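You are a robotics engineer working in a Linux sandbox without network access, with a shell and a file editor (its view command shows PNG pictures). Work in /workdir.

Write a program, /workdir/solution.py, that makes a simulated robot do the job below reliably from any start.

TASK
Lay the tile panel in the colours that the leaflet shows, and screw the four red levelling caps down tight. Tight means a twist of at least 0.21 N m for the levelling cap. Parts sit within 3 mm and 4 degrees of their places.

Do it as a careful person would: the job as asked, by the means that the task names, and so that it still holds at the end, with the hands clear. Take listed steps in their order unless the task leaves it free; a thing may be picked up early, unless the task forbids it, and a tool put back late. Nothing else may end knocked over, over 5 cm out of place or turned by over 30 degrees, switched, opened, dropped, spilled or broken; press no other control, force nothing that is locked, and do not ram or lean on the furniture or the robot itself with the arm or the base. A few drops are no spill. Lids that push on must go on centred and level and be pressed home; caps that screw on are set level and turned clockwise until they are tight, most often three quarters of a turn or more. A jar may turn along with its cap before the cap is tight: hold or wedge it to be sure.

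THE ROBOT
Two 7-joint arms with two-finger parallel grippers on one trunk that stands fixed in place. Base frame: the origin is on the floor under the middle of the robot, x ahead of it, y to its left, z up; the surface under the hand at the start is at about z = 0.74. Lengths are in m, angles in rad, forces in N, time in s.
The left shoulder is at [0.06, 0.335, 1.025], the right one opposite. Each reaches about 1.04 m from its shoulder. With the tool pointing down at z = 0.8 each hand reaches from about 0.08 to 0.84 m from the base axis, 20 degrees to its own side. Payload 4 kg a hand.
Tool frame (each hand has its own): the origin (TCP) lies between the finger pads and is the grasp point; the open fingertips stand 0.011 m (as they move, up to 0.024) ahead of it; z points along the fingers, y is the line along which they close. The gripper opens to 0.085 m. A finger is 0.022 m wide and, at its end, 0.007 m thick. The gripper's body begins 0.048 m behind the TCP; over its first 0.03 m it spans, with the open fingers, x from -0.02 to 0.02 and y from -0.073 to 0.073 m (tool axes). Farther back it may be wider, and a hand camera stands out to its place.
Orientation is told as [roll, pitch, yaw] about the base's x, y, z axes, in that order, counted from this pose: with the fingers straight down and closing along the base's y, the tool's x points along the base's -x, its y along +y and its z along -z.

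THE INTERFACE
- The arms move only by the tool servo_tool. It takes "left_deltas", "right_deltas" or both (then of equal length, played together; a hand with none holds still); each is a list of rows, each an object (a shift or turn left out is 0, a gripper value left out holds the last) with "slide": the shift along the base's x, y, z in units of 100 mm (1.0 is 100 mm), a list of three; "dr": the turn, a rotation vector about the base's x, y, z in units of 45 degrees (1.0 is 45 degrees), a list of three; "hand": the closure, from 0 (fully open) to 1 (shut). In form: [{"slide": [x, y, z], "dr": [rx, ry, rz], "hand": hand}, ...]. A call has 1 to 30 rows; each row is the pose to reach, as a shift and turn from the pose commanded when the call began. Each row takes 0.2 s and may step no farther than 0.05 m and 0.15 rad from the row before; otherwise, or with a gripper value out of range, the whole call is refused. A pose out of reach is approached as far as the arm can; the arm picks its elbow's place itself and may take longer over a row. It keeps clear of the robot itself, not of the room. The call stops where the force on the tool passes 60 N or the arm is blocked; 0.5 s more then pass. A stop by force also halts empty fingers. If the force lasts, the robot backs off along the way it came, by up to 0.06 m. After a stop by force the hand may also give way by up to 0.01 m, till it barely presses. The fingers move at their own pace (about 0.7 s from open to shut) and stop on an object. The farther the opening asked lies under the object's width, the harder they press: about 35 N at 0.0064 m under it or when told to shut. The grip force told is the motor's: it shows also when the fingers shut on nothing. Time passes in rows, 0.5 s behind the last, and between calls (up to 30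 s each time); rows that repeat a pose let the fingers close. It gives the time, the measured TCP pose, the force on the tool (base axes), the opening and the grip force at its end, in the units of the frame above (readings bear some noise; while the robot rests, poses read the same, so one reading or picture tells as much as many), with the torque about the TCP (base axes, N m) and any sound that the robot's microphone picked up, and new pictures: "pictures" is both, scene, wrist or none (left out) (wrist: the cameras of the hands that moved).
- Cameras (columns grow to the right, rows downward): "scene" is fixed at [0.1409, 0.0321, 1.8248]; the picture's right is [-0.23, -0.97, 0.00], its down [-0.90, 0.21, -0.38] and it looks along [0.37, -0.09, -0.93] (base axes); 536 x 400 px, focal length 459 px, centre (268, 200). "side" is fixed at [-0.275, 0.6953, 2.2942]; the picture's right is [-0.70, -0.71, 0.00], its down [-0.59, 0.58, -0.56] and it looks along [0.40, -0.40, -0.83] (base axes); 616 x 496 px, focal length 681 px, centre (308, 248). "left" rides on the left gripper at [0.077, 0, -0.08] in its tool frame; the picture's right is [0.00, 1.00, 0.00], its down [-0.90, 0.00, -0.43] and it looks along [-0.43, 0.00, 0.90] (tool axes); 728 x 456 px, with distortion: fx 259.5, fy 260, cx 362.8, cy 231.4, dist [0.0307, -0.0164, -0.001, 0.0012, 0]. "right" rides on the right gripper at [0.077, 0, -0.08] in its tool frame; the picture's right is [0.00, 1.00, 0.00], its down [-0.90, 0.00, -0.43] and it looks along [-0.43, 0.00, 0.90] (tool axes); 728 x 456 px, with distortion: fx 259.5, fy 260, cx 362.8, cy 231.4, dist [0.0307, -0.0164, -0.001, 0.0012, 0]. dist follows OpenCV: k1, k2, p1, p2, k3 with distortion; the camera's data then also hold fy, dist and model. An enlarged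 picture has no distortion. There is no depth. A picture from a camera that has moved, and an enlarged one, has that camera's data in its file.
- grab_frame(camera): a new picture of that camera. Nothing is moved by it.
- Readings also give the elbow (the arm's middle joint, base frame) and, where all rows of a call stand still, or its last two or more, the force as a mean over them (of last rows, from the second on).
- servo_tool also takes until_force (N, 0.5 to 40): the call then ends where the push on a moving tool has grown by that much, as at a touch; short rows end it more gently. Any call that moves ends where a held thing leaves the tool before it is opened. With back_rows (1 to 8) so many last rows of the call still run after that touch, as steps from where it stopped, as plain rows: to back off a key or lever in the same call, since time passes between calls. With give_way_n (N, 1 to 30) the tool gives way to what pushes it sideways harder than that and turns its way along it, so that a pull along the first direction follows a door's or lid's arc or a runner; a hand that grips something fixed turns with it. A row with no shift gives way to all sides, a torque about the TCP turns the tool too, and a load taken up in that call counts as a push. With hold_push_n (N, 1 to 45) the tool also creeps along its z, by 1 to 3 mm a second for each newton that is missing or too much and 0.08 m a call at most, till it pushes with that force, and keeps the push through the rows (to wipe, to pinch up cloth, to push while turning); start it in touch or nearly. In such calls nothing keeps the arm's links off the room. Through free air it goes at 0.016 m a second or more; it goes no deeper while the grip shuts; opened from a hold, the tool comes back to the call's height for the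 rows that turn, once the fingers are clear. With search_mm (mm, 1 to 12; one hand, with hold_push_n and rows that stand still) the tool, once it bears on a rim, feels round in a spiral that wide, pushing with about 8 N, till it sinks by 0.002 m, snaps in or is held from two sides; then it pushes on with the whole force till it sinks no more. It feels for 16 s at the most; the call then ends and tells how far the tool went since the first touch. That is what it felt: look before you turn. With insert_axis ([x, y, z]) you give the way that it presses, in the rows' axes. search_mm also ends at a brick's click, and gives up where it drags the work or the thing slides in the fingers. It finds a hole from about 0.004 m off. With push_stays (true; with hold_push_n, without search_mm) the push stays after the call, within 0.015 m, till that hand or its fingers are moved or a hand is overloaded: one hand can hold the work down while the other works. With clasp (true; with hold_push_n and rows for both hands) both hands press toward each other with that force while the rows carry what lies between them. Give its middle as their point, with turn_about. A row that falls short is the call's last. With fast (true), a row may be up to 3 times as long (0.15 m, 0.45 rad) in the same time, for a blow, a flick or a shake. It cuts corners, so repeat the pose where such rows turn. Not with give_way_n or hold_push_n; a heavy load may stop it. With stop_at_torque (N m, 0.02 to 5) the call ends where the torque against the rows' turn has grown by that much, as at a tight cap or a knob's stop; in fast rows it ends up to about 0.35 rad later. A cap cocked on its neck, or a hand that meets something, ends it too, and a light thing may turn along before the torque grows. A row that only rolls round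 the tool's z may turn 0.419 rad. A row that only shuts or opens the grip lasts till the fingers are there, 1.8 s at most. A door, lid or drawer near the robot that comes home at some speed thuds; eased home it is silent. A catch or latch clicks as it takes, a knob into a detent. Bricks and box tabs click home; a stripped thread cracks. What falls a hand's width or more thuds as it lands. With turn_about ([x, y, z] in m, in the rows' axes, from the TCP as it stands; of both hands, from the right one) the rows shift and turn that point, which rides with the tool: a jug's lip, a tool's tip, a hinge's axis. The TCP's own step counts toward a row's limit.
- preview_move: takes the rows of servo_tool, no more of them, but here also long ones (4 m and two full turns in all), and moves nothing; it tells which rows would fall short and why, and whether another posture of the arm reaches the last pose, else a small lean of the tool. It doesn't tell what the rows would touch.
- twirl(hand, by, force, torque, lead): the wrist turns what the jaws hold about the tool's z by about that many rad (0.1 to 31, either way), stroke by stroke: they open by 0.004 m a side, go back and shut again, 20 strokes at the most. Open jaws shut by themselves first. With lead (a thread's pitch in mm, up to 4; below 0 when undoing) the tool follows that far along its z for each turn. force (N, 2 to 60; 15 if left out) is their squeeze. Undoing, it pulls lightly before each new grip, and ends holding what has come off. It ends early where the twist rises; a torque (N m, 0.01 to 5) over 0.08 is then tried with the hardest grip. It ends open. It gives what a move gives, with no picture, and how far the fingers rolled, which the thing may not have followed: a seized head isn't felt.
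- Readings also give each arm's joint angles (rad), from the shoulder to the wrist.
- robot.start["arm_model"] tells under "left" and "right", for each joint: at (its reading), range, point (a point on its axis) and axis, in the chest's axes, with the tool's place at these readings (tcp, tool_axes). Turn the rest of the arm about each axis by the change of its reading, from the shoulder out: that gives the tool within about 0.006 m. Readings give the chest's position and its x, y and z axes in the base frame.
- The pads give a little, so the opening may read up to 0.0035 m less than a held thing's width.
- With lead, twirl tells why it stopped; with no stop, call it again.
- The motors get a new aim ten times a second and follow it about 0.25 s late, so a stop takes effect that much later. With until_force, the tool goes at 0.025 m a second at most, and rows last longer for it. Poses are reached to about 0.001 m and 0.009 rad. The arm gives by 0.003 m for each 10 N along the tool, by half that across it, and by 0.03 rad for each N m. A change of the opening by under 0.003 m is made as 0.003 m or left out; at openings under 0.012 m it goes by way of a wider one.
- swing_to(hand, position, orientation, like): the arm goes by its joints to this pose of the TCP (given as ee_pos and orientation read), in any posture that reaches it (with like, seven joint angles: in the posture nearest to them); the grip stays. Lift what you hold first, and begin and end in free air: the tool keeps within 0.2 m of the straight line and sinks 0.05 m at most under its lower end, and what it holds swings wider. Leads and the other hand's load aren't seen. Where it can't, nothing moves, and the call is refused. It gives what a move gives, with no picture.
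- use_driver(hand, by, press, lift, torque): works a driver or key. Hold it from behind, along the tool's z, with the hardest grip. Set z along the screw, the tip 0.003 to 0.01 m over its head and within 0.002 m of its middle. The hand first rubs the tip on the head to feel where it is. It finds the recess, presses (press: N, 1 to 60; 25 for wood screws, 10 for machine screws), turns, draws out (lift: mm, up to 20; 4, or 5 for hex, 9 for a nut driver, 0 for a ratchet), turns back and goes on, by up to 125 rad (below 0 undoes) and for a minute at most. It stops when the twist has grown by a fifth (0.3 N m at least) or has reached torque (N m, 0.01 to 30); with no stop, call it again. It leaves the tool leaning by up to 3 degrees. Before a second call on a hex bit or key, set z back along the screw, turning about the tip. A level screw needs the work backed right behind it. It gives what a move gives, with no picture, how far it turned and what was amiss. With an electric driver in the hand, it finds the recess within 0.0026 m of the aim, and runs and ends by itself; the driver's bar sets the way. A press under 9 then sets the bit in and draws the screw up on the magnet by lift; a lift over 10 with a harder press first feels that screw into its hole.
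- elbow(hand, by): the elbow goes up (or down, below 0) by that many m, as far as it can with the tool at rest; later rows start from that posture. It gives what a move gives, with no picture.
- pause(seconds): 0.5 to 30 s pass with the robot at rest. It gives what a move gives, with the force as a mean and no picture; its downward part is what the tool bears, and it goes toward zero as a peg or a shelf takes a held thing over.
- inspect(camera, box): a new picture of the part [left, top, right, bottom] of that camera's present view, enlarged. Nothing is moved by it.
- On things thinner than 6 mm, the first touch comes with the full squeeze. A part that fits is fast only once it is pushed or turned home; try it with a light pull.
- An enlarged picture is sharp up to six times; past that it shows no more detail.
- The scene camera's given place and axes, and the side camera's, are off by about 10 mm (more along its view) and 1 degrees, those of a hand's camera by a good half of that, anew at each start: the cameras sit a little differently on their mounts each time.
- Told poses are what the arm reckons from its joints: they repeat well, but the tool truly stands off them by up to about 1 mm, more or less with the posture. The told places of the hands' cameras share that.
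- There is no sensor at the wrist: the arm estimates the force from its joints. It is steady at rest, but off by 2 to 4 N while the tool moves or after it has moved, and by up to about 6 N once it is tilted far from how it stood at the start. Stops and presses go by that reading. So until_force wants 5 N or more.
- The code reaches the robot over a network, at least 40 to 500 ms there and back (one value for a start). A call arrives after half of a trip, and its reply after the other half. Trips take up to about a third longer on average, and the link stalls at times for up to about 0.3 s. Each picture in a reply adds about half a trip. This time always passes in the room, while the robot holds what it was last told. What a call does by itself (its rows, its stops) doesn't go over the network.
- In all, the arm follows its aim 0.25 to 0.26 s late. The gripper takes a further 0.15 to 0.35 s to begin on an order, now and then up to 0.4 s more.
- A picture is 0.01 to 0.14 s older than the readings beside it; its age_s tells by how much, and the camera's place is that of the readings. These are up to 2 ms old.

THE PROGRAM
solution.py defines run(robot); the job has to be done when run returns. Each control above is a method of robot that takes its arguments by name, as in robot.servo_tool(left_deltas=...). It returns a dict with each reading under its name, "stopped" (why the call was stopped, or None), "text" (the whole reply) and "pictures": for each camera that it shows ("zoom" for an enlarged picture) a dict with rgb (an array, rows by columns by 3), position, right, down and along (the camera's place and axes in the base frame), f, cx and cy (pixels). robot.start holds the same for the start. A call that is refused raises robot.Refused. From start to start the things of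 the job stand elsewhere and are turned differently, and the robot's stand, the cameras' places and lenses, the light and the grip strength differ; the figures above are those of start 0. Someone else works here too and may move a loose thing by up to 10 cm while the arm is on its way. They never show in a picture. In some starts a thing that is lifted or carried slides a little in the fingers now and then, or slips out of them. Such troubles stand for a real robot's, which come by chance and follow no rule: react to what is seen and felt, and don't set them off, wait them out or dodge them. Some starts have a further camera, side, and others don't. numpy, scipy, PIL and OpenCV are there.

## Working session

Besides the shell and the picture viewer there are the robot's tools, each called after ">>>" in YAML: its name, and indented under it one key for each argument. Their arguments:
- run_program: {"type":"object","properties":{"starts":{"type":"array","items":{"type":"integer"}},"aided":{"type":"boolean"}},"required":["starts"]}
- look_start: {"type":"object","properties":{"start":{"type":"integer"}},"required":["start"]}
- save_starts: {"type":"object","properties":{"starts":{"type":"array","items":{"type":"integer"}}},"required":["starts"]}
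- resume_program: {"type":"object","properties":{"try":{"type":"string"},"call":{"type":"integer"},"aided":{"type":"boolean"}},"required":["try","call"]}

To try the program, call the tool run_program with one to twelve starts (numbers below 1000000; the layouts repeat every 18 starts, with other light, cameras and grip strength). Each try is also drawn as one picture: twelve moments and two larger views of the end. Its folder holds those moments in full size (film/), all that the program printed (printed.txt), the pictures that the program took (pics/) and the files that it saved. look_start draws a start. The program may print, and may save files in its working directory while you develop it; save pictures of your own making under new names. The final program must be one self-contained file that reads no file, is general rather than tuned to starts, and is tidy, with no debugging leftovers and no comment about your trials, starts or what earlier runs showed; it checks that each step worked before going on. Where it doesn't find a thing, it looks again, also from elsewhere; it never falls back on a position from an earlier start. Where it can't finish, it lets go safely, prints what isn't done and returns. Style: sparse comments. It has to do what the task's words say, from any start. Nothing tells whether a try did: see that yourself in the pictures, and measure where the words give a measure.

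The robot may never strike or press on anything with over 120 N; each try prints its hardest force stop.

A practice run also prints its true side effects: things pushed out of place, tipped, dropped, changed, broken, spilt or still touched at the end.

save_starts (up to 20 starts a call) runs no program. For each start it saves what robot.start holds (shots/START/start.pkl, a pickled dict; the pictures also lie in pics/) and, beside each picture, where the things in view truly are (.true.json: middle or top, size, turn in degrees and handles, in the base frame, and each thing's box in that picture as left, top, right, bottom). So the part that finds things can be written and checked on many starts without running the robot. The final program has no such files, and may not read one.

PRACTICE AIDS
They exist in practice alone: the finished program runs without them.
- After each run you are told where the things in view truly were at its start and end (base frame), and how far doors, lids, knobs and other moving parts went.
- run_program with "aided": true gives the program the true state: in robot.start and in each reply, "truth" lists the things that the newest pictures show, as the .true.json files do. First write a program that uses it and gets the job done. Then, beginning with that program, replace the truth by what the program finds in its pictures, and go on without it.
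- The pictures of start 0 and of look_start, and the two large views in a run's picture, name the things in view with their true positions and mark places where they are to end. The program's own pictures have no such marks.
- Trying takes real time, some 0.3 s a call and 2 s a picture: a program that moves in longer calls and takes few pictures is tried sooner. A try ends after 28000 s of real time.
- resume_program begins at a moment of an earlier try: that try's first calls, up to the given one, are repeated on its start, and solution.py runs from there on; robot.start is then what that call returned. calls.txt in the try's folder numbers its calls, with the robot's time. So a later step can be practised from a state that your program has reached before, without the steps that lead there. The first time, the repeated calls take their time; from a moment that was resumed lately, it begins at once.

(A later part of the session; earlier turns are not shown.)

```bash
cd /workdir; cat src/c_find.py src/d_leaflet.py src/e_arm.py
```

```text
def likeliest(fits):
    return max(fits, key=lambda fit: fit.share)


def along_sight(view, pose, z):
    """The pose slid along the camera's line of sight to the given height."""
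    camera = view.camera[:3, 3]
    return transform(pose[:3, :3], camera + (pose[:3, 3] - camera) * (z - camera[2]) / (pose[2, 3] - camera[2]))


def refined(view, part, solids, slack, spreads, penalty=0.0):
    pose = part.pose
    for spread in spreads:
        pose, share = view.fit(solids, pose, slack, spread)
    return part.placed(pose, share - penalty)


def fit_tile(view, tile, levels):
    """Fit a tile near its rough pose: flat on one of the levels, unless the picture shows one edge propped up."""
    models = (tile.solids(), tile.flanks())
    starts = [tile.placed(along_sight(view, tile.pose, level + tile.size[2])) for level in levels]
    flat = likeliest(refined(view, start, solids, (0.01, 0.01, 1e-4, 5e-4, 5e-4, 0.1), [0.004]) for start in starts for solids in models)
    if flat.share > 0.85:
        return flat
    free = likeliest(refined(view, flat, solids, (0.01, 0.01, 0.005, 0.2, 0.2, 0.1), [0.004, 0.0015]) for solids in models)
    free.share -= 0.12 if abs(free.pose[2, :2]) @ tile.size[:2] > 0.004 else 0.3
    return likeliest([flat, free])


def fit_cap(view, cap, levels):
    """Fit a cap near its rough pose: upright on one of the levels, else leaning or on its side."""
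    up = at(z=cap.size[2] / 2)

    def fitted(middle, slack, spreads, penalty=0.0):
        start = cap.placed(middle @ up)
        return refined(view, start, start.solids(), slack, spreads, penalty)

    middles = [along_sight(view, cap.pose @ np.linalg.inv(up), level + up[2, 3]) for level in levels]
    best = likeliest(fitted(middle, (0.01, 0.01, 1e-4, 5e-4, 5e-4, 1e-4), [0.004]) for middle in middles)
    if best.share > 0.72:
        return best
    middle = best.pose @ np.linalg.inv(up)
    starts = [middle] + [middle @ at(yaw=k * np.pi / 3) @ pitched(0.5) for k in range(6)]
    starts += [middles[0] @ at(yaw=k * np.pi / 4) @ pitched(LYING) for k in range(8)]
    best = likeliest([best] + [fitted(start, (0.01, 0.01, 0.005, 0.2, 0.2, 1e-4), [0.004, 0.0015], 0.12) for start in starts])
    if tilt_of(best.pose) > TOPPLED:
        middle = at(*apply(best.pose, -up[:3, 3]), heading_of(best.pose)) @ pitched(LYING)
        slack = (2e-4, 0.01, 0.01, 0.2, 0.01, 1e-4)
        best = likeliest([best] + [fitted(along_sight(view, middle, level + 0.014), slack, [0.003]) for level in levels])
        best.pose = at(*best.pose[:3, 3], heading_of(best.pose)) @ pitched(tilt_of(best.pose))
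    return best


def fit_border(view, strip, levels):
    """Fit a border tile near a blue strip: flat, unless the picture shows it standing on a long edge."""
    flat = fit_tile(view, Part(strip.colour, 'border', strip.pose), levels)
    if flat.share > 0.85:
        return flat
    starts = [Part(strip.colour, 'edge', strip.pose @ at(yaw=yaw) @ at(y=y)) for yaw in (0, np.pi) for y in (-0.002, -0.008)]
    standing = likeliest(fit_tile(view, start, levels) for start in starts)
    standing.share -= 0.04
    return likeliest([flat, standing])


def fit_part(view, part, levels):
    return (fit_cap if part.shape == 'cap' else fit_tile)(view, part, levels)


def fit_held(view, part):
    """Fit a part between the fingers, in the hand's frame. It may have slid along the pads or swung about them."""
    solids = part.solids() if part.shape == 'cap' else part.flanks() + part.solids()
    start = part.within(view.hand)
    fits = [refined(view, start.placed(start.pose @ at(x)), solids, (0.01, 0.001, 1e-4, 1e-4, 5e-4, 0.002), [0.0015])
            for x in (0, -0.003, 0.003, -0.006, 0.006)]
    if likeliest(fits).share < 0.75:
        fits += [refined(view, start.placed(start.pose @ nudge([x, 0, z, 0, pitch, 0])), solids,
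                         (0.01, 0.0005, 0.003, 1e-4, 0.1, 0.002), [0.004, 0.0015], 0.25)
                 for x, z, pitch in itertools.product((0, -0.012, 0.012), (0, -0.004), (0, -0.15, 0.15))]
    return likeliest(fits).within(np.linalg.inv(view.hand))


def match_part(part, layer, step):
    """A part's rough pose in an overhead colour layer that is centred on part.pose, or None."""
    half = part.size[:2] / 2
    xs, ys = (np.arange(-round(h / step), round(h / step) + 1) * step for h in half + 0.008)
    if part.shape == 'cap':
        bump = np.exp(-(xs ** 2 + ys[:, None] ** 2) / 0.013 ** 2)
        score, offset, _ = best_match(layer, (bump / bump.sum()).astype(np.float32), [0])
        return part.placed(part.pose @ at(*offset * step, half[0] * 0.7)) if score > 0.3 else None
    outside = np.maximum(abs(xs) - half[0], abs(ys[:, None]) - half[1])
    inner, ring = outside < 0, outside > 0.001
    pattern = (inner / inner.sum() - ring / ring.sum()).astype(np.float32)
    score, offset, yaw = best_match(layer, pattern, np.radians(np.arange(0, 180, 3)))
    return part.placed(part.pose @ at(*offset * step, 0, yaw)) if score > 1.1 else None


def find_parts(view, levels, laid):
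    """The tiles and caps that lie about in a picture on one of the levels, apart from those that are laid."""
    height = view.camera[2, 3] - levels[0]
    step, half = height / 220, min(0.45, 1.6 * height)
    frame = at(*view.camera[:2, 3], np.mean(levels) + 0.014, yaw_of(view.hand))
    rgb, in_sight = view.overhead(frame, (half, half), step)
    maps, margin, parts = colour_maps(rgb), int(0.1 / step), []
    for colour, shapes in SHAPES.items():
        known = [part for part in laid if part.colour == ('white' if colour == 'cream' else colour)]
        seen = view.behind(known).overhead(frame, (half, half), step)[1] if known else in_sight
        mask = ((maps[colour] > 0.5) & seen).astype(np.uint8)
        mask = cv2.morphologyEx(mask, cv2.MORPH_OPEN, np.ones((int((0.005 if colour == 'blue' else 0.009) / step) | 1,) * 2))
        count, labels, stats, _ = cv2.connectedComponentsWithStats(mask)
        for index in range(1, count):
            left, top, wide, high, area = stats[index]
            if not 0.0005 < area * step ** 2 < 0.025:
                continue
            own = cv2.dilate((labels == index).astype(np.uint8), np.ones((5, 5))) > 0
            layer = np.pad((2 * maps[colour] * own - 1) * seen, margin).astype(np.float32)
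            layer = layer[top:top + high + 2 * margin, left:left + wide + 2 * margin]
            middle = frame @ at(*(np.array([left + (wide - 1) / 2, top + (high - 1) / 2]) - (len(seen) - 1) / 2) * step)
            xs, ys = ((np.arange(n) - (n - 1) / 2) * step for n in layer.shape[::-1])
            grid = apply(middle, np.stack(np.broadcast_arrays(xs, ys[:, None], 0.0), -1))
            for shape in shapes:
                while (layer > 0).sum() * step ** 2 > 0.55 * SIZES[shape][0] * SIZES[shape][1]:
                    part = match_part(Part(colour, shape, middle), layer, step)
                    if part is None:
                        break
                    layer[part.clearance(grid) < 0.008] = -1
                    if view.takes_in(part):
                        parts.append((fit_border if colour == 'blue' else fit_part)(view, part, levels))
    return [part for part in parts if part.share > (0.75 if part.colour == 'cream' else 0.5)
            and (part.colour not in ('white', 'cream') or (part.colour == 'cream') == view.shows_back(part))]


def cap_dots(rgb):
    """The middles of the red dots in a picture that is balanced on the paper."""
    log = np.log(cv2.GaussianBlur(rgb, (0, 0), 1.0) + 0.02)
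    red = (log[..., 0] - log[..., 1] > 0.5) & (log[..., 2] - log[..., 1] > -0.35)
    _, _, stats, middles = cv2.connectedComponentsWithStats(red.astype(np.uint8))
    return middles[(stats[:, 4] >= 6) & (stats[:, 4] < 600)]


def read_pattern(picture):
    """The seats' colours in the leaflet's view of the finished panel, or None. Its four caps give the scale."""
    rgb = picture['rgb'].astype(np.float32)
    grey = rgb.min(-1)
    rgb /= np.median(rgb[grey >= np.percentile(grey, 92)], axis=0)
    dots = cap_dots(rgb)[:40]
    spots = np.array([[(u + a * SIZES[shape][0], v + b * SIZES[shape][1], 1) for a in np.linspace(-0.35, 0.35, 6)
                       for b in (-0.2, 0, 0.2)] for shape, u, v in SEATS])
    inks = np.log(np.array([INKS[colour] for colour in TILE_COLOURS]) + 0.02)
    best, colours = 0.85, None
    for (near, far), (one, other) in itertools.permutations(itertools.combinations(dots, 2), 2):
        across, along = far - near, other - one
        if np.linalg.norm(near + far - one - other) > 0.15 * np.linalg.norm(across) or not 1 < np.hypot(*along) / np.hypot(*across) < 3:
            continue
        if along[0] * across[1] > along[1] * across[0]:
            one, other = other, one
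        for corners in ([near, one, other, far], [far, other, one, near]):
            where = spots @ np.linalg.lstsq(np.c_[STUDS, np.ones(4)], np.array(corners), rcond=None)[0]
            seen = np.log(cv2.remap(rgb, where.astype(np.float32), None, cv2.INTER_LINEAR) + 0.02)
            off = seen[:, :, None] - inks
            off -= 0.6 * off.mean(-1, keepdims=True)
            votes = (np.linalg.norm(off, axis=-1) < 0.2).mean(1)
            read = [TILE_COLOURS[k] for k in votes.argmax(1)]
            borders = all((colour == 'blue') == (shape == 'border') for colour, (shape, _, _) in zip(read, SEATS))
            if borders and votes.max(1).min() > 0.6 and votes.max(1).mean() > best:
                best, colours = votes.max(1).mean(), read
    return colours


def find_leaflet(view, board):
    """The outline of the table that the leaflet covers from this view, or None. Its near side is the leaflet's foot."""
    step, frame = 0.004, at(board[0, 3] + 0.25, board[1, 3], board[2, 3] - PLATE_TOP)
    rgb, seen = view.overhead(frame, (0.3, 0.5), step)
    white = (colour_maps(rgb)['white'] > 0.5).astype(np.uint8)
    contours, _ = cv2.findContours(cv2.morphologyEx(white, cv2.MORPH_OPEN, np.ones((2, 2))), cv2.RETR_EXTERNAL, cv2.CHAIN_APPROX_SIMPLE)
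    sheet = max(contours, key=cv2.contourArea, default=None)
    if sheet is None or cv2.contourArea(sheet) * step ** 2 < 0.03:
        return None
    solid = cv2.morphologyEx(cv2.fillPoly(np.zeros_like(white), [sheet], 1), cv2.MORPH_OPEN, np.ones((15, 15)))
    outline = cv2.convexHull(cv2.findNonZero(solid))[:, 0]
    return ((outline - (np.array(seen.shape[::-1]) - 1) / 2) * step + frame[:2, 3]).astype(np.float32)


def bare_table(views, frame, half, step):
    """A map of where the pictures show plain wood with no edge across it."""
    plain, rough = False, False
    for view in views:
        rgb, seen = view.overhead(frame, half, step)
        rgb = cv2.medianBlur(rgb.clip(0, 255).astype(np.uint8), 7).astype(np.float32)
        log = np.log(rgb + 5)
        contrast = cv2.morphologyEx(np.dstack([log.mean(-1), 3 * (log[..., 0] - log[..., 1])]), cv2.MORPH_GRADIENT, np.ones((3, 3)))
        good = (colour_maps(rgb)['wood'] > 0.3) & (contrast.max(-1) < 0.1)
        seen = cv2.erode(seen.astype(np.uint8), np.ones((7, 7))) > 0
        plain, rough = plain | (seen & good), rough | (seen & ~good)
    return plain & ~rough


def raised(pose, by):
    return at(z=by) @ pose


def lean_of(pose):
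    return Rotation.from_matrix((pose @ at(yaw=-yaw_of(pose)))[:3, :3]).as_rotvec()


def leaning(pose, lean):
    return transform(Rotation.from_rotvec(lean).as_matrix() @ pose[:3, :3], pose[:3, 3])


def steps(start, end, stride=0.04, turn=None):
    """Poses from start to end that are no more than one row apart."""
    turn = wrap(yaw_of(end) - yaw_of(start)) if turn is None else turn
    shift, lean = (end - start)[:3, 3], lean_of(end) - lean_of(start)
    count = int(max(np.linalg.norm(shift) / stride, np.hypot(turn, np.linalg.norm(lean)) / 0.135)) + 1
    return [leaning(at(*start[:3, 3] + shift * k, yaw_of(start) + turn * k), lean_of(start) + lean * k)
            for k in np.arange(1, count + 1) / count]


class Arm:
    def __init__(self, robot, name):
        self.robot, self.name, self.side = robot, name, 1 if name == 'left' else -1
        self.reading = robot.start
        self.shoulder = robot.start['chest position'] + np.dot((0.06, 0.335 * self.side, 0), robot.start['chest axes'])
        self.aim, self.held, self.leaflet = self.measured(), None, None
        self.mount, self.cast = None, np.ones(3, np.float32)

    def call(self, tool, **arguments):
        self.reading = getattr(self.robot, tool)(**arguments)
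        return self.reading['stopped']

    def measured(self):
        rotation = Rotation.from_euler('xyz', self.reading[f'{self.name}_orientation'])
        return transform(rotation.as_matrix(), self.reading[f'{self.name}_ee_pos'])

    def width(self):
        return self.reading[f'{self.name}_gripper_width']

    def roll(self):
        return self.reading[f'{self.name}_joint angles'][6]

    def bearing(self, pose):
        return np.arctan2(*(pose[:3, 3] - self.shoulder)[1::-1])

    def roll_at(self, pose):
        """About where the last joint will stand at a pose."""
        turn = yaw_of(pose) - yaw_of(self.aim) - self.bearing(pose) + self.bearing(self.aim)
        return wrap(self.roll() - self.side * turn)

    def rolled(self, position, roll):
        """The upright pose at which the last joint will stand at about this angle."""
        return at(*position, self.side * (self.roll_at(at(*position)) - roll))

    def stretch(self, pose):
        return np.linalg.norm(apply(pose, (0, 0, WRIST)) - self.shoulder)

    def room(self, pose):
        """How far the hand stays from the leaflet."""
        if self.leaflet is None:
            return 1.0
        points = apply(pose, HAND_OUTLINE)
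        points[:, 0] -= LEAFLET_LEAN * (points[:, 2] - TABLE_Z)
        return min(-cv2.pointPolygonTest(self.leaflet, tuple(point[:2]), True) for point in points)

    def eased(self, pose):
        """The pose, leant toward the shoulder as far as it takes to reach it."""
        bearing = self.bearing(pose)
        return leaning(pose, max(self.stretch(pose) - REACH, 0) / WRIST * np.array([np.sin(bearing), -np.cos(bearing), 0]))

    def follow(self, path, opening=None, **options):
        """Run through the poses. Returns why the hand stopped short, or None."""
        for first in range(0, len(path), 30):
            rows = [{'slide': ((pose - self.aim)[:3, 3] * 10).tolist(),
                     'dr': (Rotation.from_matrix(pose[:3, :3] @ self.aim[:3, :3].T).as_rotvec() * 4 / np.pi).tolist()}
                    for pose in path[first:first + 30]]
            if opening is not None:
                rows[0]['hand'] = float(np.clip(1 - opening / FULL_OPENING, 0, 1))
            stopped = self.call('servo_tool', **{f'{self.name}_deltas': rows}, **options)
            stopped = stopped or next((key for key in self.reading if 'out of reach' in key), None)
            self.aim = self.measured() if stopped else path[first + len(rows) - 1]
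            if self.held and (self.width() < self.held.girth - 0.005 or 'left the' in (stopped or '')):
                raise Dropped(self)
            if stopped:
                return stopped
        return None

    def move(self, goal, opening=None):
        """Go through free air, round the leaflet and within the last joint's range."""
        turn = self.bearing(goal) - self.bearing(self.aim) - self.side * (self.roll_at(goal) - self.roll())
        way = steps(self.aim, goal, turn=turn)
        margin = min(0.025, self.room(self.aim), self.room(goal))
        path = [self.aim]
        for pose in way:
            for _ in range(20):
                if self.room(pose) < margin - 0.001:
                    pose = at(x=-0.008) @ pose
            path += steps(path[-1], self.eased(pose), 0.048)
        stopped = self.follow(path[1:] + path[-1:], opening)
        off = step_of(np.linalg.inv(self.aim) @ self.measured())
        self.aim = self.aim @ nudge(off if np.linalg.norm(off[:3]) > 0.0025 else 0.25 * off)
        return stopped

    def look(self, goal=None, opening=None):
        if goal is not None:
            self.move(goal, opening)
        return View(self.robot.grab_frame(camera=self.name)['pictures'][self.name], self)

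    def grip(self, opening):
        self.follow([self.aim], opening)

    def lift(self, z):
        if z > self.aim[2, 3]:
            self.move(raised(self.aim, z - self.aim[2, 3]))

    def lower(self, goal, early):
        """Go down gently till the hand touches. A stop more than `early` above the goal is tried again."""
        for _ in range(3):
            start = self.aim
            if not self.follow(steps(start, goal, 0.0016), until_force=6):
                break
            self.aim = min(steps(start, goal, 0.0002), key=lambda pose: abs(pose[2, 3] - self.aim[2, 3]))
            if self.aim[2, 3] - goal[2, 3] < early or start[2, 3] - self.aim[2, 3] < 0.002:
                break
        return self.measured()[2, 3] - goal[2, 3]

    def spin(self, axis, angle, pitch, **options):
        """Turn about the upright through a point, rising by the pitch with each turn to the left."""
        centred = np.linalg.norm(self.aim[:2, 3] - axis[:2]) < 1e-4 and tilt_of(self.aim) < 1e-3
        turns = np.linspace(0, angle, int(abs(angle) / (0.4 if centred else 0.14)) + 2)[1:]
        return self.follow([at(*axis[:2], pitch * turn / (2 * np.pi), turn) @ at(*-axis[:2]) @ self.aim for turn in turns], **options)

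    def park(self):
        spot = (0.38, 0.5 * self.side, 1.0)
        if np.linalg.norm(self.aim[:3, 3] - spot) > 0.01:
            self.move(self.rolled(spot, np.clip(self.roll(), -2, 2)))
```

```bash
cd /workdir; sed -n 1,340p src/f_job.py
```

```text
def grips(part):
    """Poses that the part may take in the hand."""
    if part.shape == 'cap' and tilt_of(part.pose) > TOPPLED:
        across = (-tilt_of(part.pose), max(tilt_of(part.pose) - MOST_LEAN, 0))
        return [at(z=0.005 - fingertip(part.girth)) @ pitched(pitch) @ at(z=0.004) for pitch in across]
    if part.shape == 'cap':
        return [at(z=0.012 - fingertip(part.girth))]
    offsets = (0, -0.01, 0.01, -0.02, 0.02, -0.035, 0.035)
    depth = 0.008 if part.shape == 'edge' else 0.005
    return [at(x, 0, depth - fingertip(part.girth)) for x in offsets if abs(x) < part.size[0] / 2 - 0.02]


def hand_poses(part, grip):
    count = 12 if part.shape == 'cap' else 2
    return [part.pose @ at(yaw=2 * np.pi * k / count) @ np.linalg.inv(grip) for k in range(count)]


def finger_room(hand, opening, things):
    """How far the fingertips stay from those of the things that stand higher than they do."""
    sides = np.outer((-1, 1), opening / 2 + np.array([0, 0.004, 0.008])).ravel()
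    tips = apply(hand, box(np.linspace(-0.011, 0.011, 5), sides, (-fingertip(opening),)))
    return min([thing.clearance(tips).min() for thing in things if thing.top()[:, 2].max() > tips[:, 2].min() + 0.002], default=1)


def strain(arm, hand, reach):
    """Zero for an easy pose, more near the arm's limits or the leaflet, infinite beyond them."""
    roll, stretch, room = abs(arm.roll_at(hand)), arm.stretch(hand), arm.room(hand)
    if roll > 2.6 or stretch > reach or room < 0.015:
        return np.inf
    return max(roll - 2.1, 0) + 30 * max(stretch - 0.705, 0.36 - stretch, 0) + 20 * max(0.045 - room, 0)


def seated(part):
    """Whether a part, given in the frame of its place, is in it."""
    turned = 0 if part.shape == 'cap' else abs(yaw_of(part.pose))
    return part.share > 0.45 and np.linalg.norm(part.pose[:3, 3]) < 0.0025 and max(turned, tilt_of(part.pose)) < 0.05


class Job:
    def __init__(self, robot):
        self.robot = robot
        self.arms = [Arm(robot, 'left'), Arm(robot, 'right')]
        self.table, self.board, self.leaflet, self.bare = TABLE_Z, None, None, None
        self.goals, self.laid, self.loose, self.failed = [], [], [], []
        self.tight, self.pulled, self.misses = False, False, 0

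    def use(self, arm):
        for other in self.arms:
            if other is not arm:
                other.park()

    def studs(self, board):
        return [Part(None, 'stud', board @ at(u, v, STUD_TOP)) for u, v in STUDS]

    def fixtures(self):
        return [Part(None, 'board', self.board)] + self.studs(self.board) + [part.within(self.board) for part in self.laid]

    def on_board(self, part):
        return Part(None, 'board', self.board).clearance(part.pose[:3, 3]) <= 0

    def in_the_way(self, part):
        return Part(None, 'board', self.board).clearance(part.top()).min() < 0.005

    def carry_height(self, arm):
        """The tool's height at which what it holds clears everything on the table."""
        if arm.held is None:
            return self.table + PLATE_TOP + 0.075
        lowest = min(apply(arm.aim, arm.held.cover().points)[:, 2].min(), arm.aim[2, 3] - 0.025)
        return arm.aim[2, 3] - lowest + self.table + PLATE_TOP + (0.05 if arm.held.shape == 'cap' else HOVER)

    # Looking

    def overlook(self, arm, x, aside):
        return arm.look(at(x, aside * arm.side, self.table + 0.29, arm.side * np.pi / 2), FULL_OPENING)

    def spot_board(self, view, around, radius):
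        rough = find_board(view, around, radius, [part for part in self.laid if part.shape != 'cap'])
        return view.fit(board_solids(self.laid), rough, (0.01, 0.01, 0.01, 0.02, 0.02, 0.03), 0.003)

    def follow_board(self, view):
        """Refine the board's pose. False if the picture does not show it where it was."""
        guess = at(*self.board[:2, 3], self.table + PLATE_TOP, yaw_of(self.board))
        pose, share = view.fit(board_solids(self.laid), guess, (0.003, 0.003, 0.0003, 0.001, 0.001, 0.02), 0.002)
        if share > 0.45:
            self.board = pose
        return share > 0.45

    def refind_board(self, arm):
        """Look for the board from higher up."""
        self.use(arm)
        for x, y in ((0, 0), (-0.06, 0.08), (-0.06, -0.08)):
            spot = self.reachable(arm, self.board[:2, 3] + (x, y), 0.62)
            view = arm.look(arm.rolled((*spot, self.table + 0.22), arm.side * (1 - 10 * y)))
            view = view.behind([arm.held.within(view.hand)] if arm.held else [])
            pose, share = self.spot_board(view, self.board, 0.14)
            if share > 0.4:
                self.board = pose
                if self.follow_board(view):
                    return view
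        raise Stuck('the backer board was not found')

    @staticmethod
    def reachable(arm, spot, reach):
        away = spot - arm.shoulder[:2]
        return arm.shoulder[:2] + away * min(1, reach / np.linalg.norm(away))

    def balance(self, view, around):
        """Find the board whatever the camera's colour cast, and take that cast from its grey plate. Returns its pose, or None."""
        for warmth in (0.035, -0.055, 0.125):
            view.arm.cast = np.float32((1 + warmth, 1.025, 1 - warmth))
            pose, share = self.spot_board(view, around, 0.22)
            if share > 0.4:
                rgb, seen = view.overhead(pose, (0.1, 0.06), 0.002)
                cast = np.median(rgb[seen], axis=0) * view.arm.cast
                view.arm.cast = np.float32(cast / cast.mean())
                return pose
        return None

    def calibrate(self, arm):
        """Find the board, and from several views of it the true place of the hand's camera. Returns the overview."""
        for x, y in ((0.55, 0.02), (0.6, 0.1), (0.5, -0.06), (0.55, 0.02)):
            overview = self.overlook(arm, x, y)
            pose = self.balance(overview, at(x + 0.03, y * arm.side, self.table + PLATE_TOP))
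            if pose is None:
                continue
            views, poses = [overview], [pose]
            spot = (*self.reachable(arm, pose[:2, 3], 0.6), self.table + 0.12)
            for roll, lean, toward in ((2.3, 0.3, -0.8), (0.9, -0.3, -0.8), (-0.6, 0.3, 0.8), (-2.1, -0.3, 0.8)):
                toward += arm.bearing(at(*spot))
                view = arm.look(leaning(arm.rolled(spot, roll), lean * np.array([-np.sin(toward), np.cos(toward), 0])))
                pose, share = self.spot_board(view, poses[0], 0.03)
                if share > 0.4:
                    views.append(view)
                    poses.append(pose)
            if len(views) > 3:
                told = arm.mount
                arm.mount, self.board = calibrate(views, poses)
                if abs(self.board[2, 3] - PLATE_TOP - TABLE_Z) < 0.02:
                    self.table = self.board[2, 3] - PLATE_TOP
                    if all(self.follow_board(view) for view in views[::-1]):
                        return overview
                arm.mount = told
        raise Stuck('the backer board was not found')

    def read_leaflet(self, arm):
        for x, y in ((0.58, 0.08), (0.55, -0.04), (0.6, 0.16), (0.5, 0.05)):
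            view = arm.look(leaning(at(x, y, self.table + 0.31), (0, -0.6, 0)))
            outline = find_leaflet(view, self.board)
            if outline is None:
                continue
            self.leaflet = outline
            for each in self.arms:
                each.leaflet = outline
            where = view.pixels(apply(np.linalg.inv(view.camera), np.c_[outline, np.full(len(outline), self.table)]))
            corners = np.clip([where.min(0) - 12, where.max(0) + 12], 0, view.shape[::-1])
            colours = read_pattern(self.robot.inspect(camera=arm.name, box=corners.astype(int).ravel().tolist())['pictures']['zoom'])
            if colours:
                tiles = [Part(colour, shape, at(u, v, SIZES[shape][2])) for colour, (shape, u, v) in zip(colours, SEATS)]
                caps = [Part('red', 'cap', at(u, v, SIZES['long'][2] + SIZES['cap'][2])) for u, v in STUDS]
                self.goals = tiles + caps
                return
        raise Stuck('the leaflet could not be read')

    def parts_in(self, view):
        """The loose parts in a picture."""
        laid, plate = [part.within(self.board) for part in self.laid], self.table + PLATE_TOP
        parts = [part for part in find_parts(view, (self.table, self.table + SUPPLY_TOP), laid) if not self.on_board(part)]
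        if Part(None, 'board', self.board).clearance(view.hand[:3, 3]) < 0.12:
            parts += [part for part in find_parts(view, (plate, plate + SIZES['long'][2]), laid)
                      if self.on_board(part) and not any(part.overlaps(other) for other in parts)]
        return [part for part in parts if any(arm.stretch(part.pose) < 0.85 for arm in self.arms) and part.pose[0, 3] > 0.22
                and cv2.pointPolygonTest(self.leaflet, tuple(part.pose[:2, 3]), True) < -0.01]

    def note(self, view):
        """Bring the list of loose parts up to date with a picture."""
        found = self.parts_in(view)
        for new, old in itertools.product(found, self.loose):
            if new.shape == old.shape and new.overlaps(old) and view.washes_out(new):
                new.colour = old.colour
        gone = [part for part in self.loose if apart(part.pose, view.hand) < 0.06 and view.takes_in(part)]
        self.loose = found + [part for part in self.loose if part not in gone and not any(part.overlaps(new) for new in found)]

    def take_stock(self, views):
        sightings = [(apart(part.pose, view.camera), part) for view in views for part in self.parts_in(view)]
        self.loose = []
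        for _, part in sorted(sightings, key=lambda sighting: sighting[0]):
            if not any(part.overlaps(other) for other in self.loose):
                self.loose.append(part)

    def survey(self, shift):
        """Look over the whole table again, each time from somewhat different places."""
        views = []
        for arm in self.arms:
            self.use(arm)
            views += [self.overlook(arm, 0.53 + shift, y) for y in (0.44, 0.24, 0.02)]
            if not self.follow_board(views[-1]):
                self.refind_board(arm)
        self.take_stock(views)

    def prepare(self):
        views = []
        for arm in self.arms[::-1]:
            views += [self.overlook(arm, x, y) for x, y in ((0.6, 0.24), (0.55, 0.42))]
            arm.park()
        for arm in self.arms[::-1]:
            self.use(arm)
            views.append(self.calibrate(arm))
        self.read_leaflet(self.arms[0])
        self.bare = bare_table(views[-2:], at(*MAP_MIDDLE, self.table), MAP_HALF, MAP_STEP)
        self.take_stock(views)

    # Planning

    def seat_options(self, arm, goal, grip, board, reach=0.715):
        """The hand's poses that put a part held in this grip into its place, each with its cost."""
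        options, studs = [], self.studs(board)
        hands = hand_poses(goal.placed(levelled(board @ goal.pose)), grip)
        for hand in hands:
            cost = strain(arm, hand, reach) + 2 * tilt_of(hand) + (np.inf if tilt_of(hand) > 0.25 else 0)
            if goal.shape == 'cap':
                there = apart(hand, arm.aim) < 0.02
                cost += 3 * abs(arm.roll_at(hand) - arm.roll()) if there else 0.3 * abs(arm.side * arm.roll_at(hand) + 1.9)
                cost += np.inf if min(map(arm.room, hands)) < 0.015 else 0
            else:
                room = finger_room(hand, goal.girth + 0.002, studs)
                cost += 0.05 * abs(arm.roll_at(hand) - arm.roll()) + (np.inf if room < 0.002 else 100 * max(0.006 - room, 0))
            options.append((cost, hand))
        return options

    def seat_cost(self, arm, goal, grip, board):
        return min(cost for cost, _ in self.seat_options(arm, goal, grip, board))

    def seat_pose(self, arm, goal):
        """The hand's pose with the held part in its place, or None. A slight swing is left as it is if need be."""
        slight = goal.shape != 'cap' and tilt_of(arm.held.pose) < 0.12
        for grip in (arm.held.pose, levelled(arm.held.pose))[:1 + slight]:
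            cost, hand = min(self.seat_options(arm, goal, grip, self.board, REACH - 0.002), key=lambda option: option[0])
            if np.isfinite(cost):
                return hand
        return None

    def effort(self, arm, hand, opening):
        """The cost of taking the empty fingers to a pose on the panel."""
        room = finger_room(hand, opening, [thing for thing in self.fixtures() if thing.shape in ('stud', 'cap')])
        way = min(10 * apart(arm.aim, hand), 1) + 0.1 * abs(arm.roll_at(hand) - arm.roll())
        return strain(arm, hand, 0.745) + way + 200 * max(0.006 - room, 0) if room > 0.002 else np.inf

    def hardship(self, arm, hand):
        """The cost of a pose near the table: the arm's limits, a long turn, a hand that leans low."""
        outline = apply(hand, HAND_OUTLINE)
        floor = self.table + np.where(Part(None, 'board', self.board).clearance(outline) < 0.05, 0.065, 0.04)
        cost = strain(arm, hand, 0.765) + 0.05 * abs(arm.roll_at(hand) - arm.roll()) + 5 * abs(hand[2, 1]) + tilt_of(hand)
        return cost + 100 * max((floor - outline[:, 2]).max(), 0) if tilt_of(hand) < MOST_LEAN + 0.05 else np.inf

    def plan(self, goal, parts, arms):
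        """The easiest way to take a part for this place: arm, part, the hand's pose and its opening. Or None."""
        options = []
        for arm, part in itertools.product(arms, filter(goal.served_by, parts)):
            others = [thing for thing in self.fixtures() + self.loose if thing is not part and apart(thing.pose, part.pose) < 0.3]
            for grip in grips(part):
                onward = min(self.seat_cost(arm, goal, grip, self.board), 4) + 6 * abs(grip[0, 3] + 0.003)
                for hand in hand_poses(part, grip):
                    cost = onward + self.hardship(arm, hand)
                    if not np.isfinite(cost):
                        continue
                    room, gap = max((min(gap, finger_room(hand, part.girth + 2 * gap, others)), gap)
                                    for gap in (0.007, 0.005, 0.003, 0.002))
                    cost += 300 * max(0.004 - room, 0) + 6 * (room < 0.0005) + 10 * (not goal.like(part)) - 20 * self.in_the_way(part)
                    cost += sum(1.5 for tried in self.failed if abs(tried - hand).max() < 0.2 and apart(tried, hand) < 0.007)
                    options.append((cost, arm, part, hand, part.girth + 2 * gap))
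        return min(options, key=lambda option: option[0])[1:] if options else None

    def free_spots(self, part, arms):
        """Poses on the table with room for the part and for fingers, the best first."""
        xs, ys = (m + np.arange(-round(h / MAP_STEP), round(h / MAP_STEP) + 1) * MAP_STEP for m, h in zip(MAP_MIDDLE, MAP_HALF))
        grid = np.stack(np.broadcast_arrays(xs, ys[:, None], self.table), -1)
        blocked = np.float32(~self.bare + 20 * sum(thing.clearance(grid) < 0.003 for thing in self.fixtures() + self.loose))
        far = sum(np.maximum(np.linalg.norm(grid[..., :2] - arm.shoulder[:2], axis=-1) - 0.69, 0) for arm in arms)
        offsets = np.arange(-35, 36) * MAP_STEP
        around = np.stack(np.broadcast_arrays(offsets, offsets[:, None], 0.0), -1)
        spots = []
        for yaw in np.arange(12) * np.pi / 12:
            distance = part.placed(at(yaw=yaw)).clearance(around)
            kernel = np.float32((distance < 0.006) + (distance < 0.016) + 0.03 * (distance < 0.035))
            costs = cv2.filter2D(blocked, -1, kernel / kernel.sum(), borderType=cv2.BORDER_REPLICATE)
            costs = (costs + 5 * far + 0.1 * abs(grid[..., 1]))[::3, ::3]
            for index in np.argsort(costs, axis=None)[:15]:
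                spots.append((costs.flat[index], at(*grid[::3, ::3].reshape(-1, 3)[index] + (0, 0, part.size[2]), yaw)))
        return [pose for _, pose in sorted(spots, key=lambda spot: spot[0])]

    # Handling

    def fetch(self, goal):
        """Get a part for this place into a hand. Returns that arm."""
        surveys = iter((0.0, 0.05, -0.05))
        for _ in range(12):
            plan = self.plan(goal, self.loose, self.arms)
            if plan is None:
                shift = next(surveys, None)
                if shift is None:
                    break
                self.survey(shift)
                continue
            arm, part, hand, _ = plan
            self.use(arm)
            self.note(arm.look(at(*part.pose[:2, 3], self.table + 0.1 + 0.02 * self.in_the_way(part), yaw_of(hand)), FULL_OPENING))
            near = [other for other in filter(goal.served_by, self.loose) if apart(other.pose, part.pose) < 0.02 and other is not part]
            if near:
                plan = self.plan(goal, near, [arm])
                if plan and self.pick(*plan):
                    return arm
            else:
                self.loose = [other for other in self.loose if other is not part]
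                self.note(arm.look(at(*self.reachable(arm, part.pose[:2, 3], 0.64), self.table + 0.22, yaw_of(hand))))
        raise Stuck(f'no {goal} could be picked up')

    def pick(self, arm, part, hand, opening):
        """Take the part, reaching a little deeper after each miss. If a finger is in the way, make room."""
        depth = 0.0015 * min(self.misses, 3)
        hand = arm.eased(raised(hand, -depth))
        above = hand @ at(z=depth + (0.026 if part.shape == 'cap' else 0.016))
        arm.move(transform(above[:3, :3], (*above[:2, 3], max(arm.aim[2, 3], above[2, 3]))), opening)
        arm.move(above)
        blocked = arm.lower(hand, 0.003 + depth) > 0.003 + depth
        if not blocked:
            arm.grip(part.girth - SQUEEZE)
            if abs(arm.width() - part.girth) < 0.004:
                seen = np.linalg.inv(arm.measured()) @ raised(part.pose, -depth)
                facing = at(yaw=np.pi * (part.shape == 'edge' and seen[0, 0] < 0))
                arm.held = part.placed(at(seen[0, 3], 0, seen[2, 3]) @ pitched(pitch_of(seen)) @ facing)
                self.loose.remove(part)
                self.misses = 0
                arm.lift(self.carry_height(arm))
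                arm.held = fit_held(arm.look(), arm.held)
                return True
            self.misses += 1
            arm.grip(max(opening, arm.width() + 0.004))
        self.failed.append(hand)
```

```bash
cd /workdir; sed -n 341,700p src/f_job.py
```

```text
        arm.lift(self.carry_height(arm))
        if blocked or self.misses > 2:
            self.drag(arm, part, hand)
        return False

    def drag(self, arm, part, hand):
        """Draw a part a little way aside by pressing on its top."""
        others = [thing for thing in self.fixtures() + self.loose if thing is not part]
        across = at(yaw=wrap(yaw_of(hand), np.pi))[:3, 1] * (-1) ** len(self.failed)
        shifts = [at(*way * 0.018) for way in (across, -across, np.cross(across, (0, 0, 1)), np.cross(across, (0, 0, -1)))]
        shift = max(shifts, key=lambda each: min(finger_room(each @ hand, part.girth + 0.014, others), 0.002))
        press = at(*apply(part.pose, (0, 0, -part.size[2] / 2)) + (0, 0, fingertip(0)), yaw_of(hand))
        arm.move(raised(press, 0.06), 0)
        arm.move(raised(press, part.size[2] / 2 + 0.012))
        arm.lower(arm.eased(press), part.size[2])
        arm.follow(steps(arm.aim, arm.eased(shift @ raised(arm.aim, -0.002)), 0.003), until_force=25)
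        arm.lift(self.carry_height(arm))
        part.pose = shift @ part.pose

    def release(self, arm, gap):
        girth, arm.held = arm.held.girth, None
        arm.grip(girth + 2 * gap)
        if abs(arm.aim[2, 1]) > 0.5:
            arm.move(arm.aim @ at(z=0.025))
        arm.lift(self.carry_height(arm))

    def set_down(self, arm, goal):
        """Put the held part on the table, where the arm that reaches its place can take it afresh.

        A cap that lies across the fingers is let go so nearly upright that it settles on its flange,
        and a border tile that is held on edge so far over that it falls on its back.
        """
        taker = min(self.arms, key=lambda each: min(self.seat_cost(each, goal, grip, self.board) for grip in grips(goal)))
        grip = at(*arm.held.pose[:3, 3]) @ pitched(np.clip(pitch_of(arm.held.pose), -MOST_LEAN, 0.25))
        if arm.held.shape == 'edge':
            grip = arm.held.pose @ at(0, -0.006, -0.02) @ rolled_over(-TIPPING) @ at(0, -0.01, 0.012)
        for spot in self.free_spots(goal, (arm, taker)):
            part = goal.placed(spot)
            hand = min(hand_poses(part, grip), key=lambda pose: self.hardship(arm, pose))
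            if self.hardship(arm, hand) == np.inf or any(apart(tried, hand) < 0.03 for tried in self.failed):
                continue
            if not arm.move(raised(hand, max(self.carry_height(arm) - hand[2, 3], 0.06))):
                arm.move(raised(hand, 0.03))
                if arm.lower(arm.eased(raised(hand, -0.003)), 0.006) < 0.015:
                    self.loose.append(part)
                    self.release(arm, 0.007 if goal.shape == 'cap' else 0.002)
                    return
            self.failed.append(hand)
            arm.lift(self.carry_height(arm))
        raise Stuck(f'there is no room to hand over the {goal}')

    def turn_over(self, giver, goal):
        """Pass a tile that is held by its back to the other hand, which takes it by its face. Returns the arm that has it."""
        taker = next(arm for arm in self.arms if arm is not giver)
        upright = {arm: at(0.45, 0.14 * arm.side, self.table + 0.15, np.pi) for arm in self.arms}
        level = {arm: leaning(upright[arm], (-arm.side * np.pi / 2, 0, 0)) for arm in self.arms}
        giver.lift(self.table + 0.11)
        for arm, opening in ((giver, None), (taker, goal.girth + 0.016)):
            arm.move(upright[arm], opening)
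            arm.move(level[arm])
        giver.move(giver.aim @ at(z=-0.11))
        giver.held = fit_held(giver.look(), giver.held)
        back = levelled(giver.held.pose)
        grip = at(back[0, 3] - np.copysign(0.026, back[0, 3]), 0, 0.0065 - fingertip(goal.girth))
        hand = giver.measured() @ back @ at(z=-goal.size[2]) @ rolled_over(np.pi) @ np.linalg.inv(grip)
        taker.move(hand @ at(z=0.02))
        if not taker.follow(steps(taker.aim, hand, 0.002), until_force=10):
            taker.grip(goal.girth - SQUEEZE)
        if abs(taker.width() - goal.girth) < 0.004:
            giver.held, taker.held = None, goal.placed(grip)
        holder, empty = (taker, giver) if taker.held else (giver, taker)
        empty.grip(goal.girth + 0.016)
        for arm in (empty, holder):
            arm.move(level[arm])
        for arm in (empty, holder):
            arm.move(upright[arm])
        self.use(holder)
        return holder

    def hover(self, arm, goal):
        """Line the held part up over its place. Returns the hand's pose with the part seated, or None."""
        hand = self.seat_pose(arm, goal)
        for _ in range(5):
            if hand is None:
                return None
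            view = arm.look(raised(hand, HOVER))
            arm.held = fit_held(view, arm.held)
            found = self.follow_board(view.behind([arm.held.within(view.hand)]))
            if not found:
                self.refind_board(arm)
            before, hand = hand, self.seat_pose(arm, goal)
            if found and hand is not None and apart(before, hand) < 0.006 and abs(before - hand).max() < 0.05:
                return hand
        return None

    def put_in(self, arm, goal):
        """Lower the held part into its place. False if it is still in the hand."""
        for attempt in range(3):
            hand = self.hover(arm, goal)
            if hand is None:
                break
            beside = [np.sign(goal.pose[1, 3] - v) for u, v in STUDS if 0 < goal.clearance([u, v, 0]) < 0.003]
            arm.move(at(*self.board[:2, 1] * 0.0015 * sum(beside)) @ raised(hand, HOVER - 0.004))
            if goal.shape == 'cap':
                if arm.lower(hand, 0.01) < 0.01:
                    self.tight = self.screw(arm)
                    return True
            elif arm.lower(raised(hand, -0.002), 0.009) < 0.01:
                self.release(arm, 0.002)
                return True
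            arm.lift(self.carry_height(arm))
        return False

    def screw(self, arm):
        """Run the cap down in long strokes of the wrist, then tighten it. True if it came tight."""
        cap, arm.held = arm.held.within(arm.aim), None
        axis, left = cap.pose[:3, 3] - cap.pose[:3, 2] * 0.02, FREE_TURNS * 2 * np.pi
        height = cap.pose[2, 3] - grips(cap)[0][2, 3]
        while True:
            angle = min(2.3 - arm.side * arm.roll(), left)
            stopped = arm.spin(axis, -angle, PITCH, stop_at_torque=TORQUE)
            left, height = left - angle, height - angle * PITCH / (2 * np.pi)
            arm.grip(cap.girth + 0.012)
            arm.follow(steps(arm.aim, at(*axis[:2], height, yaw_of(arm.aim))))
            arm.spin(axis, np.floor((arm.side * arm.roll() + 2.3) / LOBE) * LOBE, 0)
            if stopped or left < 0.01:
                break
            arm.grip(cap.girth - SQUEEZE)
        for _ in range(3):
            stopped = arm.call('twirl', hand=arm.name, by=12, force=15, torque=TORQUE, lead=PITCH * 1000)
            arm.aim = arm.measured()
            if stopped:
                break
        arm.lift(self.carry_height(arm))
        return 'twist' in (stopped or '')

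    def near_seat(self, view, goal):
        """The part as the picture shows it at or near its place, in that place's frame."""
        expected = goal.within(self.board)
        caps = [part.within(self.board) for part in self.laid if part.shape == 'cap' and goal.shape != 'cap']
        found = fit_part(view.behind(caps), expected, [expected.pose[2, 3] - goal.size[2]])
        return found.within(np.linalg.inv(expected.pose))

    def lies_flat(self, goal):
        """Press on both edges of a tile in its place. True if the fingers find neither propped up."""
        seat, opening = levelled(self.board @ goal.pose), goal.girth - 0.018
        hands = [seat @ at(grip[0, 3], 0, fingertip(opening) - 0.003, yaw) for grip in grips(goal) for yaw in (0, np.pi)]
        arm, hand = min(itertools.product(self.arms, hands), key=lambda pair: self.effort(*pair, opening))
        if self.effort(arm, hand, opening) == np.inf:
            return True
        self.use(arm)
        arm.move(raised(hand, 0.045), opening)
        arm.move(raised(hand, 0.011))
        height = arm.lower(arm.eased(hand), 0.005)
        arm.lift(self.carry_height(arm))
        return height < 0.005

    def sweep(self, goal, offset, swept):
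        """Push a tile that rides on the edge of its place into it, with shut fingers just above its neighbours."""
        seat, (x, y, z) = levelled(self.board @ goal.pose), goal.size * (0.5, 0.5, 1)
        feet = [at(yaw=k * np.pi) @ foot for k in (0, 1) for side in (-1, 1)
                for foot in (at(x, side * 0.005, -z), at(side * x / 2, y, -z, np.pi / 2))]
        options = []
        for arm, (index, foot), yaw in itertools.product(self.arms, enumerate(feet), (0, np.pi)):
            overhang = (np.linalg.inv(foot) @ offset @ foot)[0, 3] - 0.001 * (abs(foot[0, 3]) > 0.9 * x)
            start, end = (seat @ foot @ at(0.011 + gap, 0, z + fingertip(0) + 0.001, yaw)
                          for gap in (max(overhang, 0.002) + 0.007, -0.004))
            cost = self.effort(arm, start, 0) + self.effort(arm, end, 0) - 1000 * overhang + 3 * swept.count(index)
            options.append((cost, index, arm, start, end))
        cost, index, arm, start, end = min(options, key=lambda option: option[0])
        if np.isfinite(cost):
            swept.append(index)
            self.use(arm)
            arm.move(raised(start, 0.055), 0)
            arm.move(raised(start, 0.015))
            if arm.lower(arm.eased(start), 0.003) < 0.003:
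                arm.follow(steps(arm.aim, arm.eased(end), 0.0016), until_force=9)
            arm.lift(self.carry_height(arm))

    def settle(self, arm, goal):
        """Check a place by sight and touch, and help a tile in that is nearly there. True once the part is in it."""
        hands = [raised(hand, 0.07) for hand in hand_poses(goal.within(self.board), grips(goal)[0])]
        stances = sorted(itertools.product(self.arms, hands), key=lambda pair: strain(*pair, 0.78) + 2 * (pair[0] is not arm))
        here, swept = [(arm, None)] * int(apart(arm.aim, hands[0]) < 0.06), []
        for arm, hand in here + stances[:2] * 2 + stances[:1]:
            self.use(arm)
            view = arm.look(hand, FULL_OPENING)
            if not self.follow_board(view.behind([goal.within(self.board)])):
                view = self.refind_board(arm)
            found = self.near_seat(view, goal)
            if seated(found) and (goal.shape == 'cap' or self.lies_flat(goal)):
                return True
            if goal.shape != 'cap' and found.share > 0.5 and abs(found.pose - np.eye(4)).max() < 0.45:
                self.sweep(goal, found.pose, swept)
            elif hand is not None and found.share < 0.3:
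                break
        return False

    def install(self, goal):
        for _ in range(10):
            self.pull_near()
            self.tight = False
            try:
                arm = self.fetch(goal)
                face_up = goal.like(arm.held)
                if arm.held.colour == 'cream':
                    arm = self.turn_over(arm, goal)
                if not (face_up and self.put_in(arm, goal)):
                    self.set_down(arm, goal)
                    continue
            except Dropped as drop:
                arm, = drop.args
                arm.held = None
                arm.lift(self.carry_height(arm))
            last = arm.aim
            if apart(last, self.board @ goal.pose) < 0.06 and (self.tight or goal.shape != 'cap') and self.settle(arm, goal):
                self.laid.append(goal)
                self.failed = []
                return
            self.use(arm)
            self.note(arm.look(at(*self.reachable(arm, last[:2, 3], 0.68), self.table + 0.2, yaw_of(last)), FULL_OPENING))
        raise Stuck(f'the {goal} would not go into its place')

    # Moving the board

    def shortfall(self, spare):
        """The shift along one of the board's axes that brings every empty place within reach."""
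        axes = np.vstack([self.board[:3, :2].T, -self.board[:3, :2].T])
        toward = axes[np.argmin(axes[:, 0])] * (1, 1, 0)
        for distance in np.arange(0, 0.16, 0.01):
            board = at(*toward * (distance - spare)) @ self.board
            if all(any(self.seat_cost(arm, goal, grip, board) < 2 for arm in self.arms for grip in grips(goal))
                   for goal in self.goals if goal not in self.laid):
                return toward * (distance + 0.01) * (distance > 0)
        raise Stuck('the board is out of reach')

    def pull_near(self, spare=0.0):
        """Pull the board by its batten till an arm reaches every empty place."""
        holds = [at(u, BATTEN_Y, fingertip(BATTEN_WIDTH), yaw) for u in (0, -0.066, 0.066, -0.15, 0.15) for yaw in (0, np.pi)]
        opening = BATTEN_WIDTH + 0.01
        for _ in range(6):
            shift = self.shortfall(spare)
            if not shift.any():
                return
            arm, hold = min(itertools.product(self.arms, holds),
                            key=lambda pair: strain(pair[0], self.board @ pair[1], 0.75) + 3 * abs(pair[1][0, 3]))
            self.use(arm)
            if self.follow_board(arm.look(raised(levelled(self.board @ hold), 0.055), opening)):
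                hand = arm.eased(levelled(self.board @ hold))
                arm.move(raised(hand, 0.015))
                arm.lower(raised(hand, -0.003), 0.006)
                arm.grip(0)
                if abs(arm.width() - BATTEN_WIDTH) < 0.004:
                    arm.follow(steps(arm.aim, at(*shift) @ arm.aim, 0.005))
                    self.board = at(*(arm.measured() - hand)[:2, 3]) @ self.board
                    arm.follow(steps(arm.aim, at(*(arm.measured() - arm.aim)[:2, 3]) @ arm.aim))
                arm.grip(opening)
                arm.lift(self.carry_height(arm))
            self.refind_board(arm)
            self.pulled = True
        raise Stuck('the board could not be pulled within reach')

    def push_back(self, home):
        """Push the board back to where it stood, with the open fingers against its edge."""
        for _ in range(3):
            axes = np.vstack([self.board[:3, :2].T, -self.board[:3, :2].T]) * (1, 1, 0)
            away = axes[np.argmax(axes[:, 0])]
            distance = away @ (home - self.board)[:3, 3]
            if distance < 0.015:
                return
            spot = self.board[:3, 3] - away * (abs(self.board[:3, :2].T @ away) @ PLATE_HALF + 0.025)
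            height, ahead = self.table + 0.01 + fingertip(FULL_OPENING), at(*away * (distance + 0.018))
            hands = [at(*spot[:2], height, np.arctan2(away[1], away[0]) + yaw) for yaw in (0, np.pi)]
            arm, hand = min(itertools.product(self.arms, hands), key=lambda pair: strain(pair[0], ahead @ pair[1], 0.75))
            self.use(arm)
            arm.move(raised(hand, 0.09), FULL_OPENING)
            arm.move(raised(hand, 0.025))
            if arm.lower(hand, 0.006) < 0.006:
                arm.follow(steps(arm.aim, ahead @ arm.aim, 0.005), until_force=35)
                self.board = at(*(arm.measured() - hand)[:2, 3] - away[:2] * 0.014) @ self.board
                arm.move(at(*away * -0.02) @ arm.aim)
            arm.lift(self.carry_height(arm))
            self.refind_board(arm)

    # The whole job

    def review(self):
        """Look the panel over and strike off what is not in its place. True if all is well."""
        arm = min(self.arms, key=lambda each: apart(each.aim, self.board))
        view = self.refind_board(arm)
        doubtful = [part for part in self.laid if not seated(self.near_seat(view, part))]
        amiss = [part for part in doubtful if not self.settle(arm, part)]
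        if amiss:
            self.laid = [part for part in self.laid if part not in amiss]
            self.note(self.refind_board(arm))
        return not amiss

    def work(self):
        self.prepare()
        home = self.board
        self.pull_near(spare=0.005)
        for goals in (self.goals[:len(SEATS)], self.goals):
            for _ in range(3):
                for goal in goals:
                    if goal not in self.laid:
                        self.install(goal)
                if self.review():
                    break
        if self.pulled:
            self.push_back(home)

    def stand_clear(self):
        for arm in self.arms:
            if arm.held:
                part, arm.held = arm.held, None
                arm.lower(raised(arm.aim, self.table + 0.02 - arm.aim[2, 3]), 0.2)
                arm.grip(part.girth + 0.006)
            arm.lift(self.carry_height(arm))
            arm.park()


def run(robot):
    job = Job(robot)
    try:
        job.work()
    except (Stuck, robot.Refused) as trouble:
        print(f'Stopped: {trouble}.')
    job.stand_clear()
    missing = [str(goal) for goal in job.goals if goal not in job.laid]
    if missing or not job.goals:
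        print('Not done:', ', '.join(missing) or 'the whole panel')
    else:
        print('The panel is laid and its four caps are tight.')
```

```bash
cd /workdir; cat dev/sp.sh; ls runs/034_start2043 runs/034_start2043/pics | head -40; dev/sp.sh 034 2>&1 | cut -c1-220 | head -150
```

```text
#!/bin/bash
for d in /workdir/runs/$1*; do echo "## $(basename $d): $(tail -n3 $d/printed.txt | tr '\n' ' ' | cut -c1-100)"
python3 - $d <<'P'
import sys,re
o='';low=None
for l in open(sys.argv[1]+'/trace.txt'):
    w=l.split()
    if len(w)<2: continue
    if w[1]=='====': o+='\n'+w[3][0]+w[4][0]+':'
    elif w[1]=='PERTURB': o+=' P'+w[2][0]
    elif w[1]=='lower': low=w[3]
    elif w[1]=='seated':
        t=re.search(r'tilt (\d+)',l);t=t.group(1) if t else '?'
        if 'rev' in o[-200:].split('\n')[-1] and 'True' in l and t in'0?': continue
        o+=' %s%s'%('ok' if 'True' in l else 'no',t)
    elif w[1]=='lies_flat': o+='(%s%s)'%(w[2][0],low)
    elif w[1]=='sweep': o+=' S'
    elif w[1]=='picked': o+=' pick' if w[2]=='True' else ' MISS'
    elif w[1] in('set_down','survey','drag','turn_over'): o+=' '+w[1]
    elif w[1]=='review' and len(w)==2: o+='\nrev'
    elif w[1]=='!!!!': o+=' D'
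print(o.strip().replace('\n',' | '))
P
done
runs/034_start2043:
calls.txt
film
film.png
pics
printed.txt
solution.py
trace.txt
views.pkl

runs/034_start2043/pics:
000_left.json
000_left.png
000_right.json
000_right.png
000_scene.json
000_scene.png
000_side.json
000_side.png
004_right.json
004_right.png
006_right.json
006_right.png
010_left.json
010_left.png
013_left.json
013_left.png
017_right.json
017_right.png
019_right.json
019_right.png
022_right.json
022_right.png
025_right.json
025_right.png
028_right.json
028_right.png
032_left.json
032_left.png
035_left.json
## 034_start2000: review True clock 802 real 944 views 76 drops 3 
gl: pick ok0(T3.2) | wl: pick ok0(T3.0) | wh: pick Pf turn_over D pick turn_over set_down pick ok0(T2.9) | yl: pick ok0(T3.1) | gh: pick ok0(T2.6) | wl: pick ok0(T3.0) | gl: pick ok0(T2.7) | bb: pick Pe D pick set_down p
## 034_start2043: Stuck the blue border tile would not go into its place clock 1002 real 1258 views 99 drops 2 
gl: pick ok0(T2.5) | wl: pick ok0(T3.0) | wh: pick Pf turn_over D no? no? pick ok0(T2.8) | yl: pick ok0(T2.6) | gh: pick ok0(T2.7) | wl: pick ok0(T3.3) | gl: pick ok0(T3.7) | bb: pick Pe D no? no? pick set_down pick set_
## 034_start2056: review True clock 984 real 1123 views 79 drops 3 
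gl: pick ok0(T2.5) | wl: pick ok0(T3.0) | wh: pick set_down pick ok0(T2.8) | yl: pick Pf turn_over D pick turn_over set_down pick ok0(T2.5) | gh: pick ok0(T2.2) | wl: pick ok0(T2.7) | gl: pick ok0(T2.9) | bb: pick Pe D p
## 034_start2060: review True clock 790 real 959 views 73 drops 3 
gl: pick ok0(T3.2) | wl: pick ok0(T3.8) | wh: pick ok0(T2.6) | yl: pick ok0(T3.9) | gh: pick Pf turn_over D pick turn_over set_down pick ok0(T2.2) | wl: pick ok0(T3.7) | gl: pick ok0(T3.7) | bb: pick Pe D pick ok0(T2.8) 
## 034_start2079: Stuck no yellow long tile could be picked up clock 439 real 549 views 54 drops 1 
gl: pick ok0(T3.2) | wl: drag MISS pick ok0(T2.8) | wh: pick ok0(T3.7) | yl: pick Pf turn_over D no? no? survey survey survey
```

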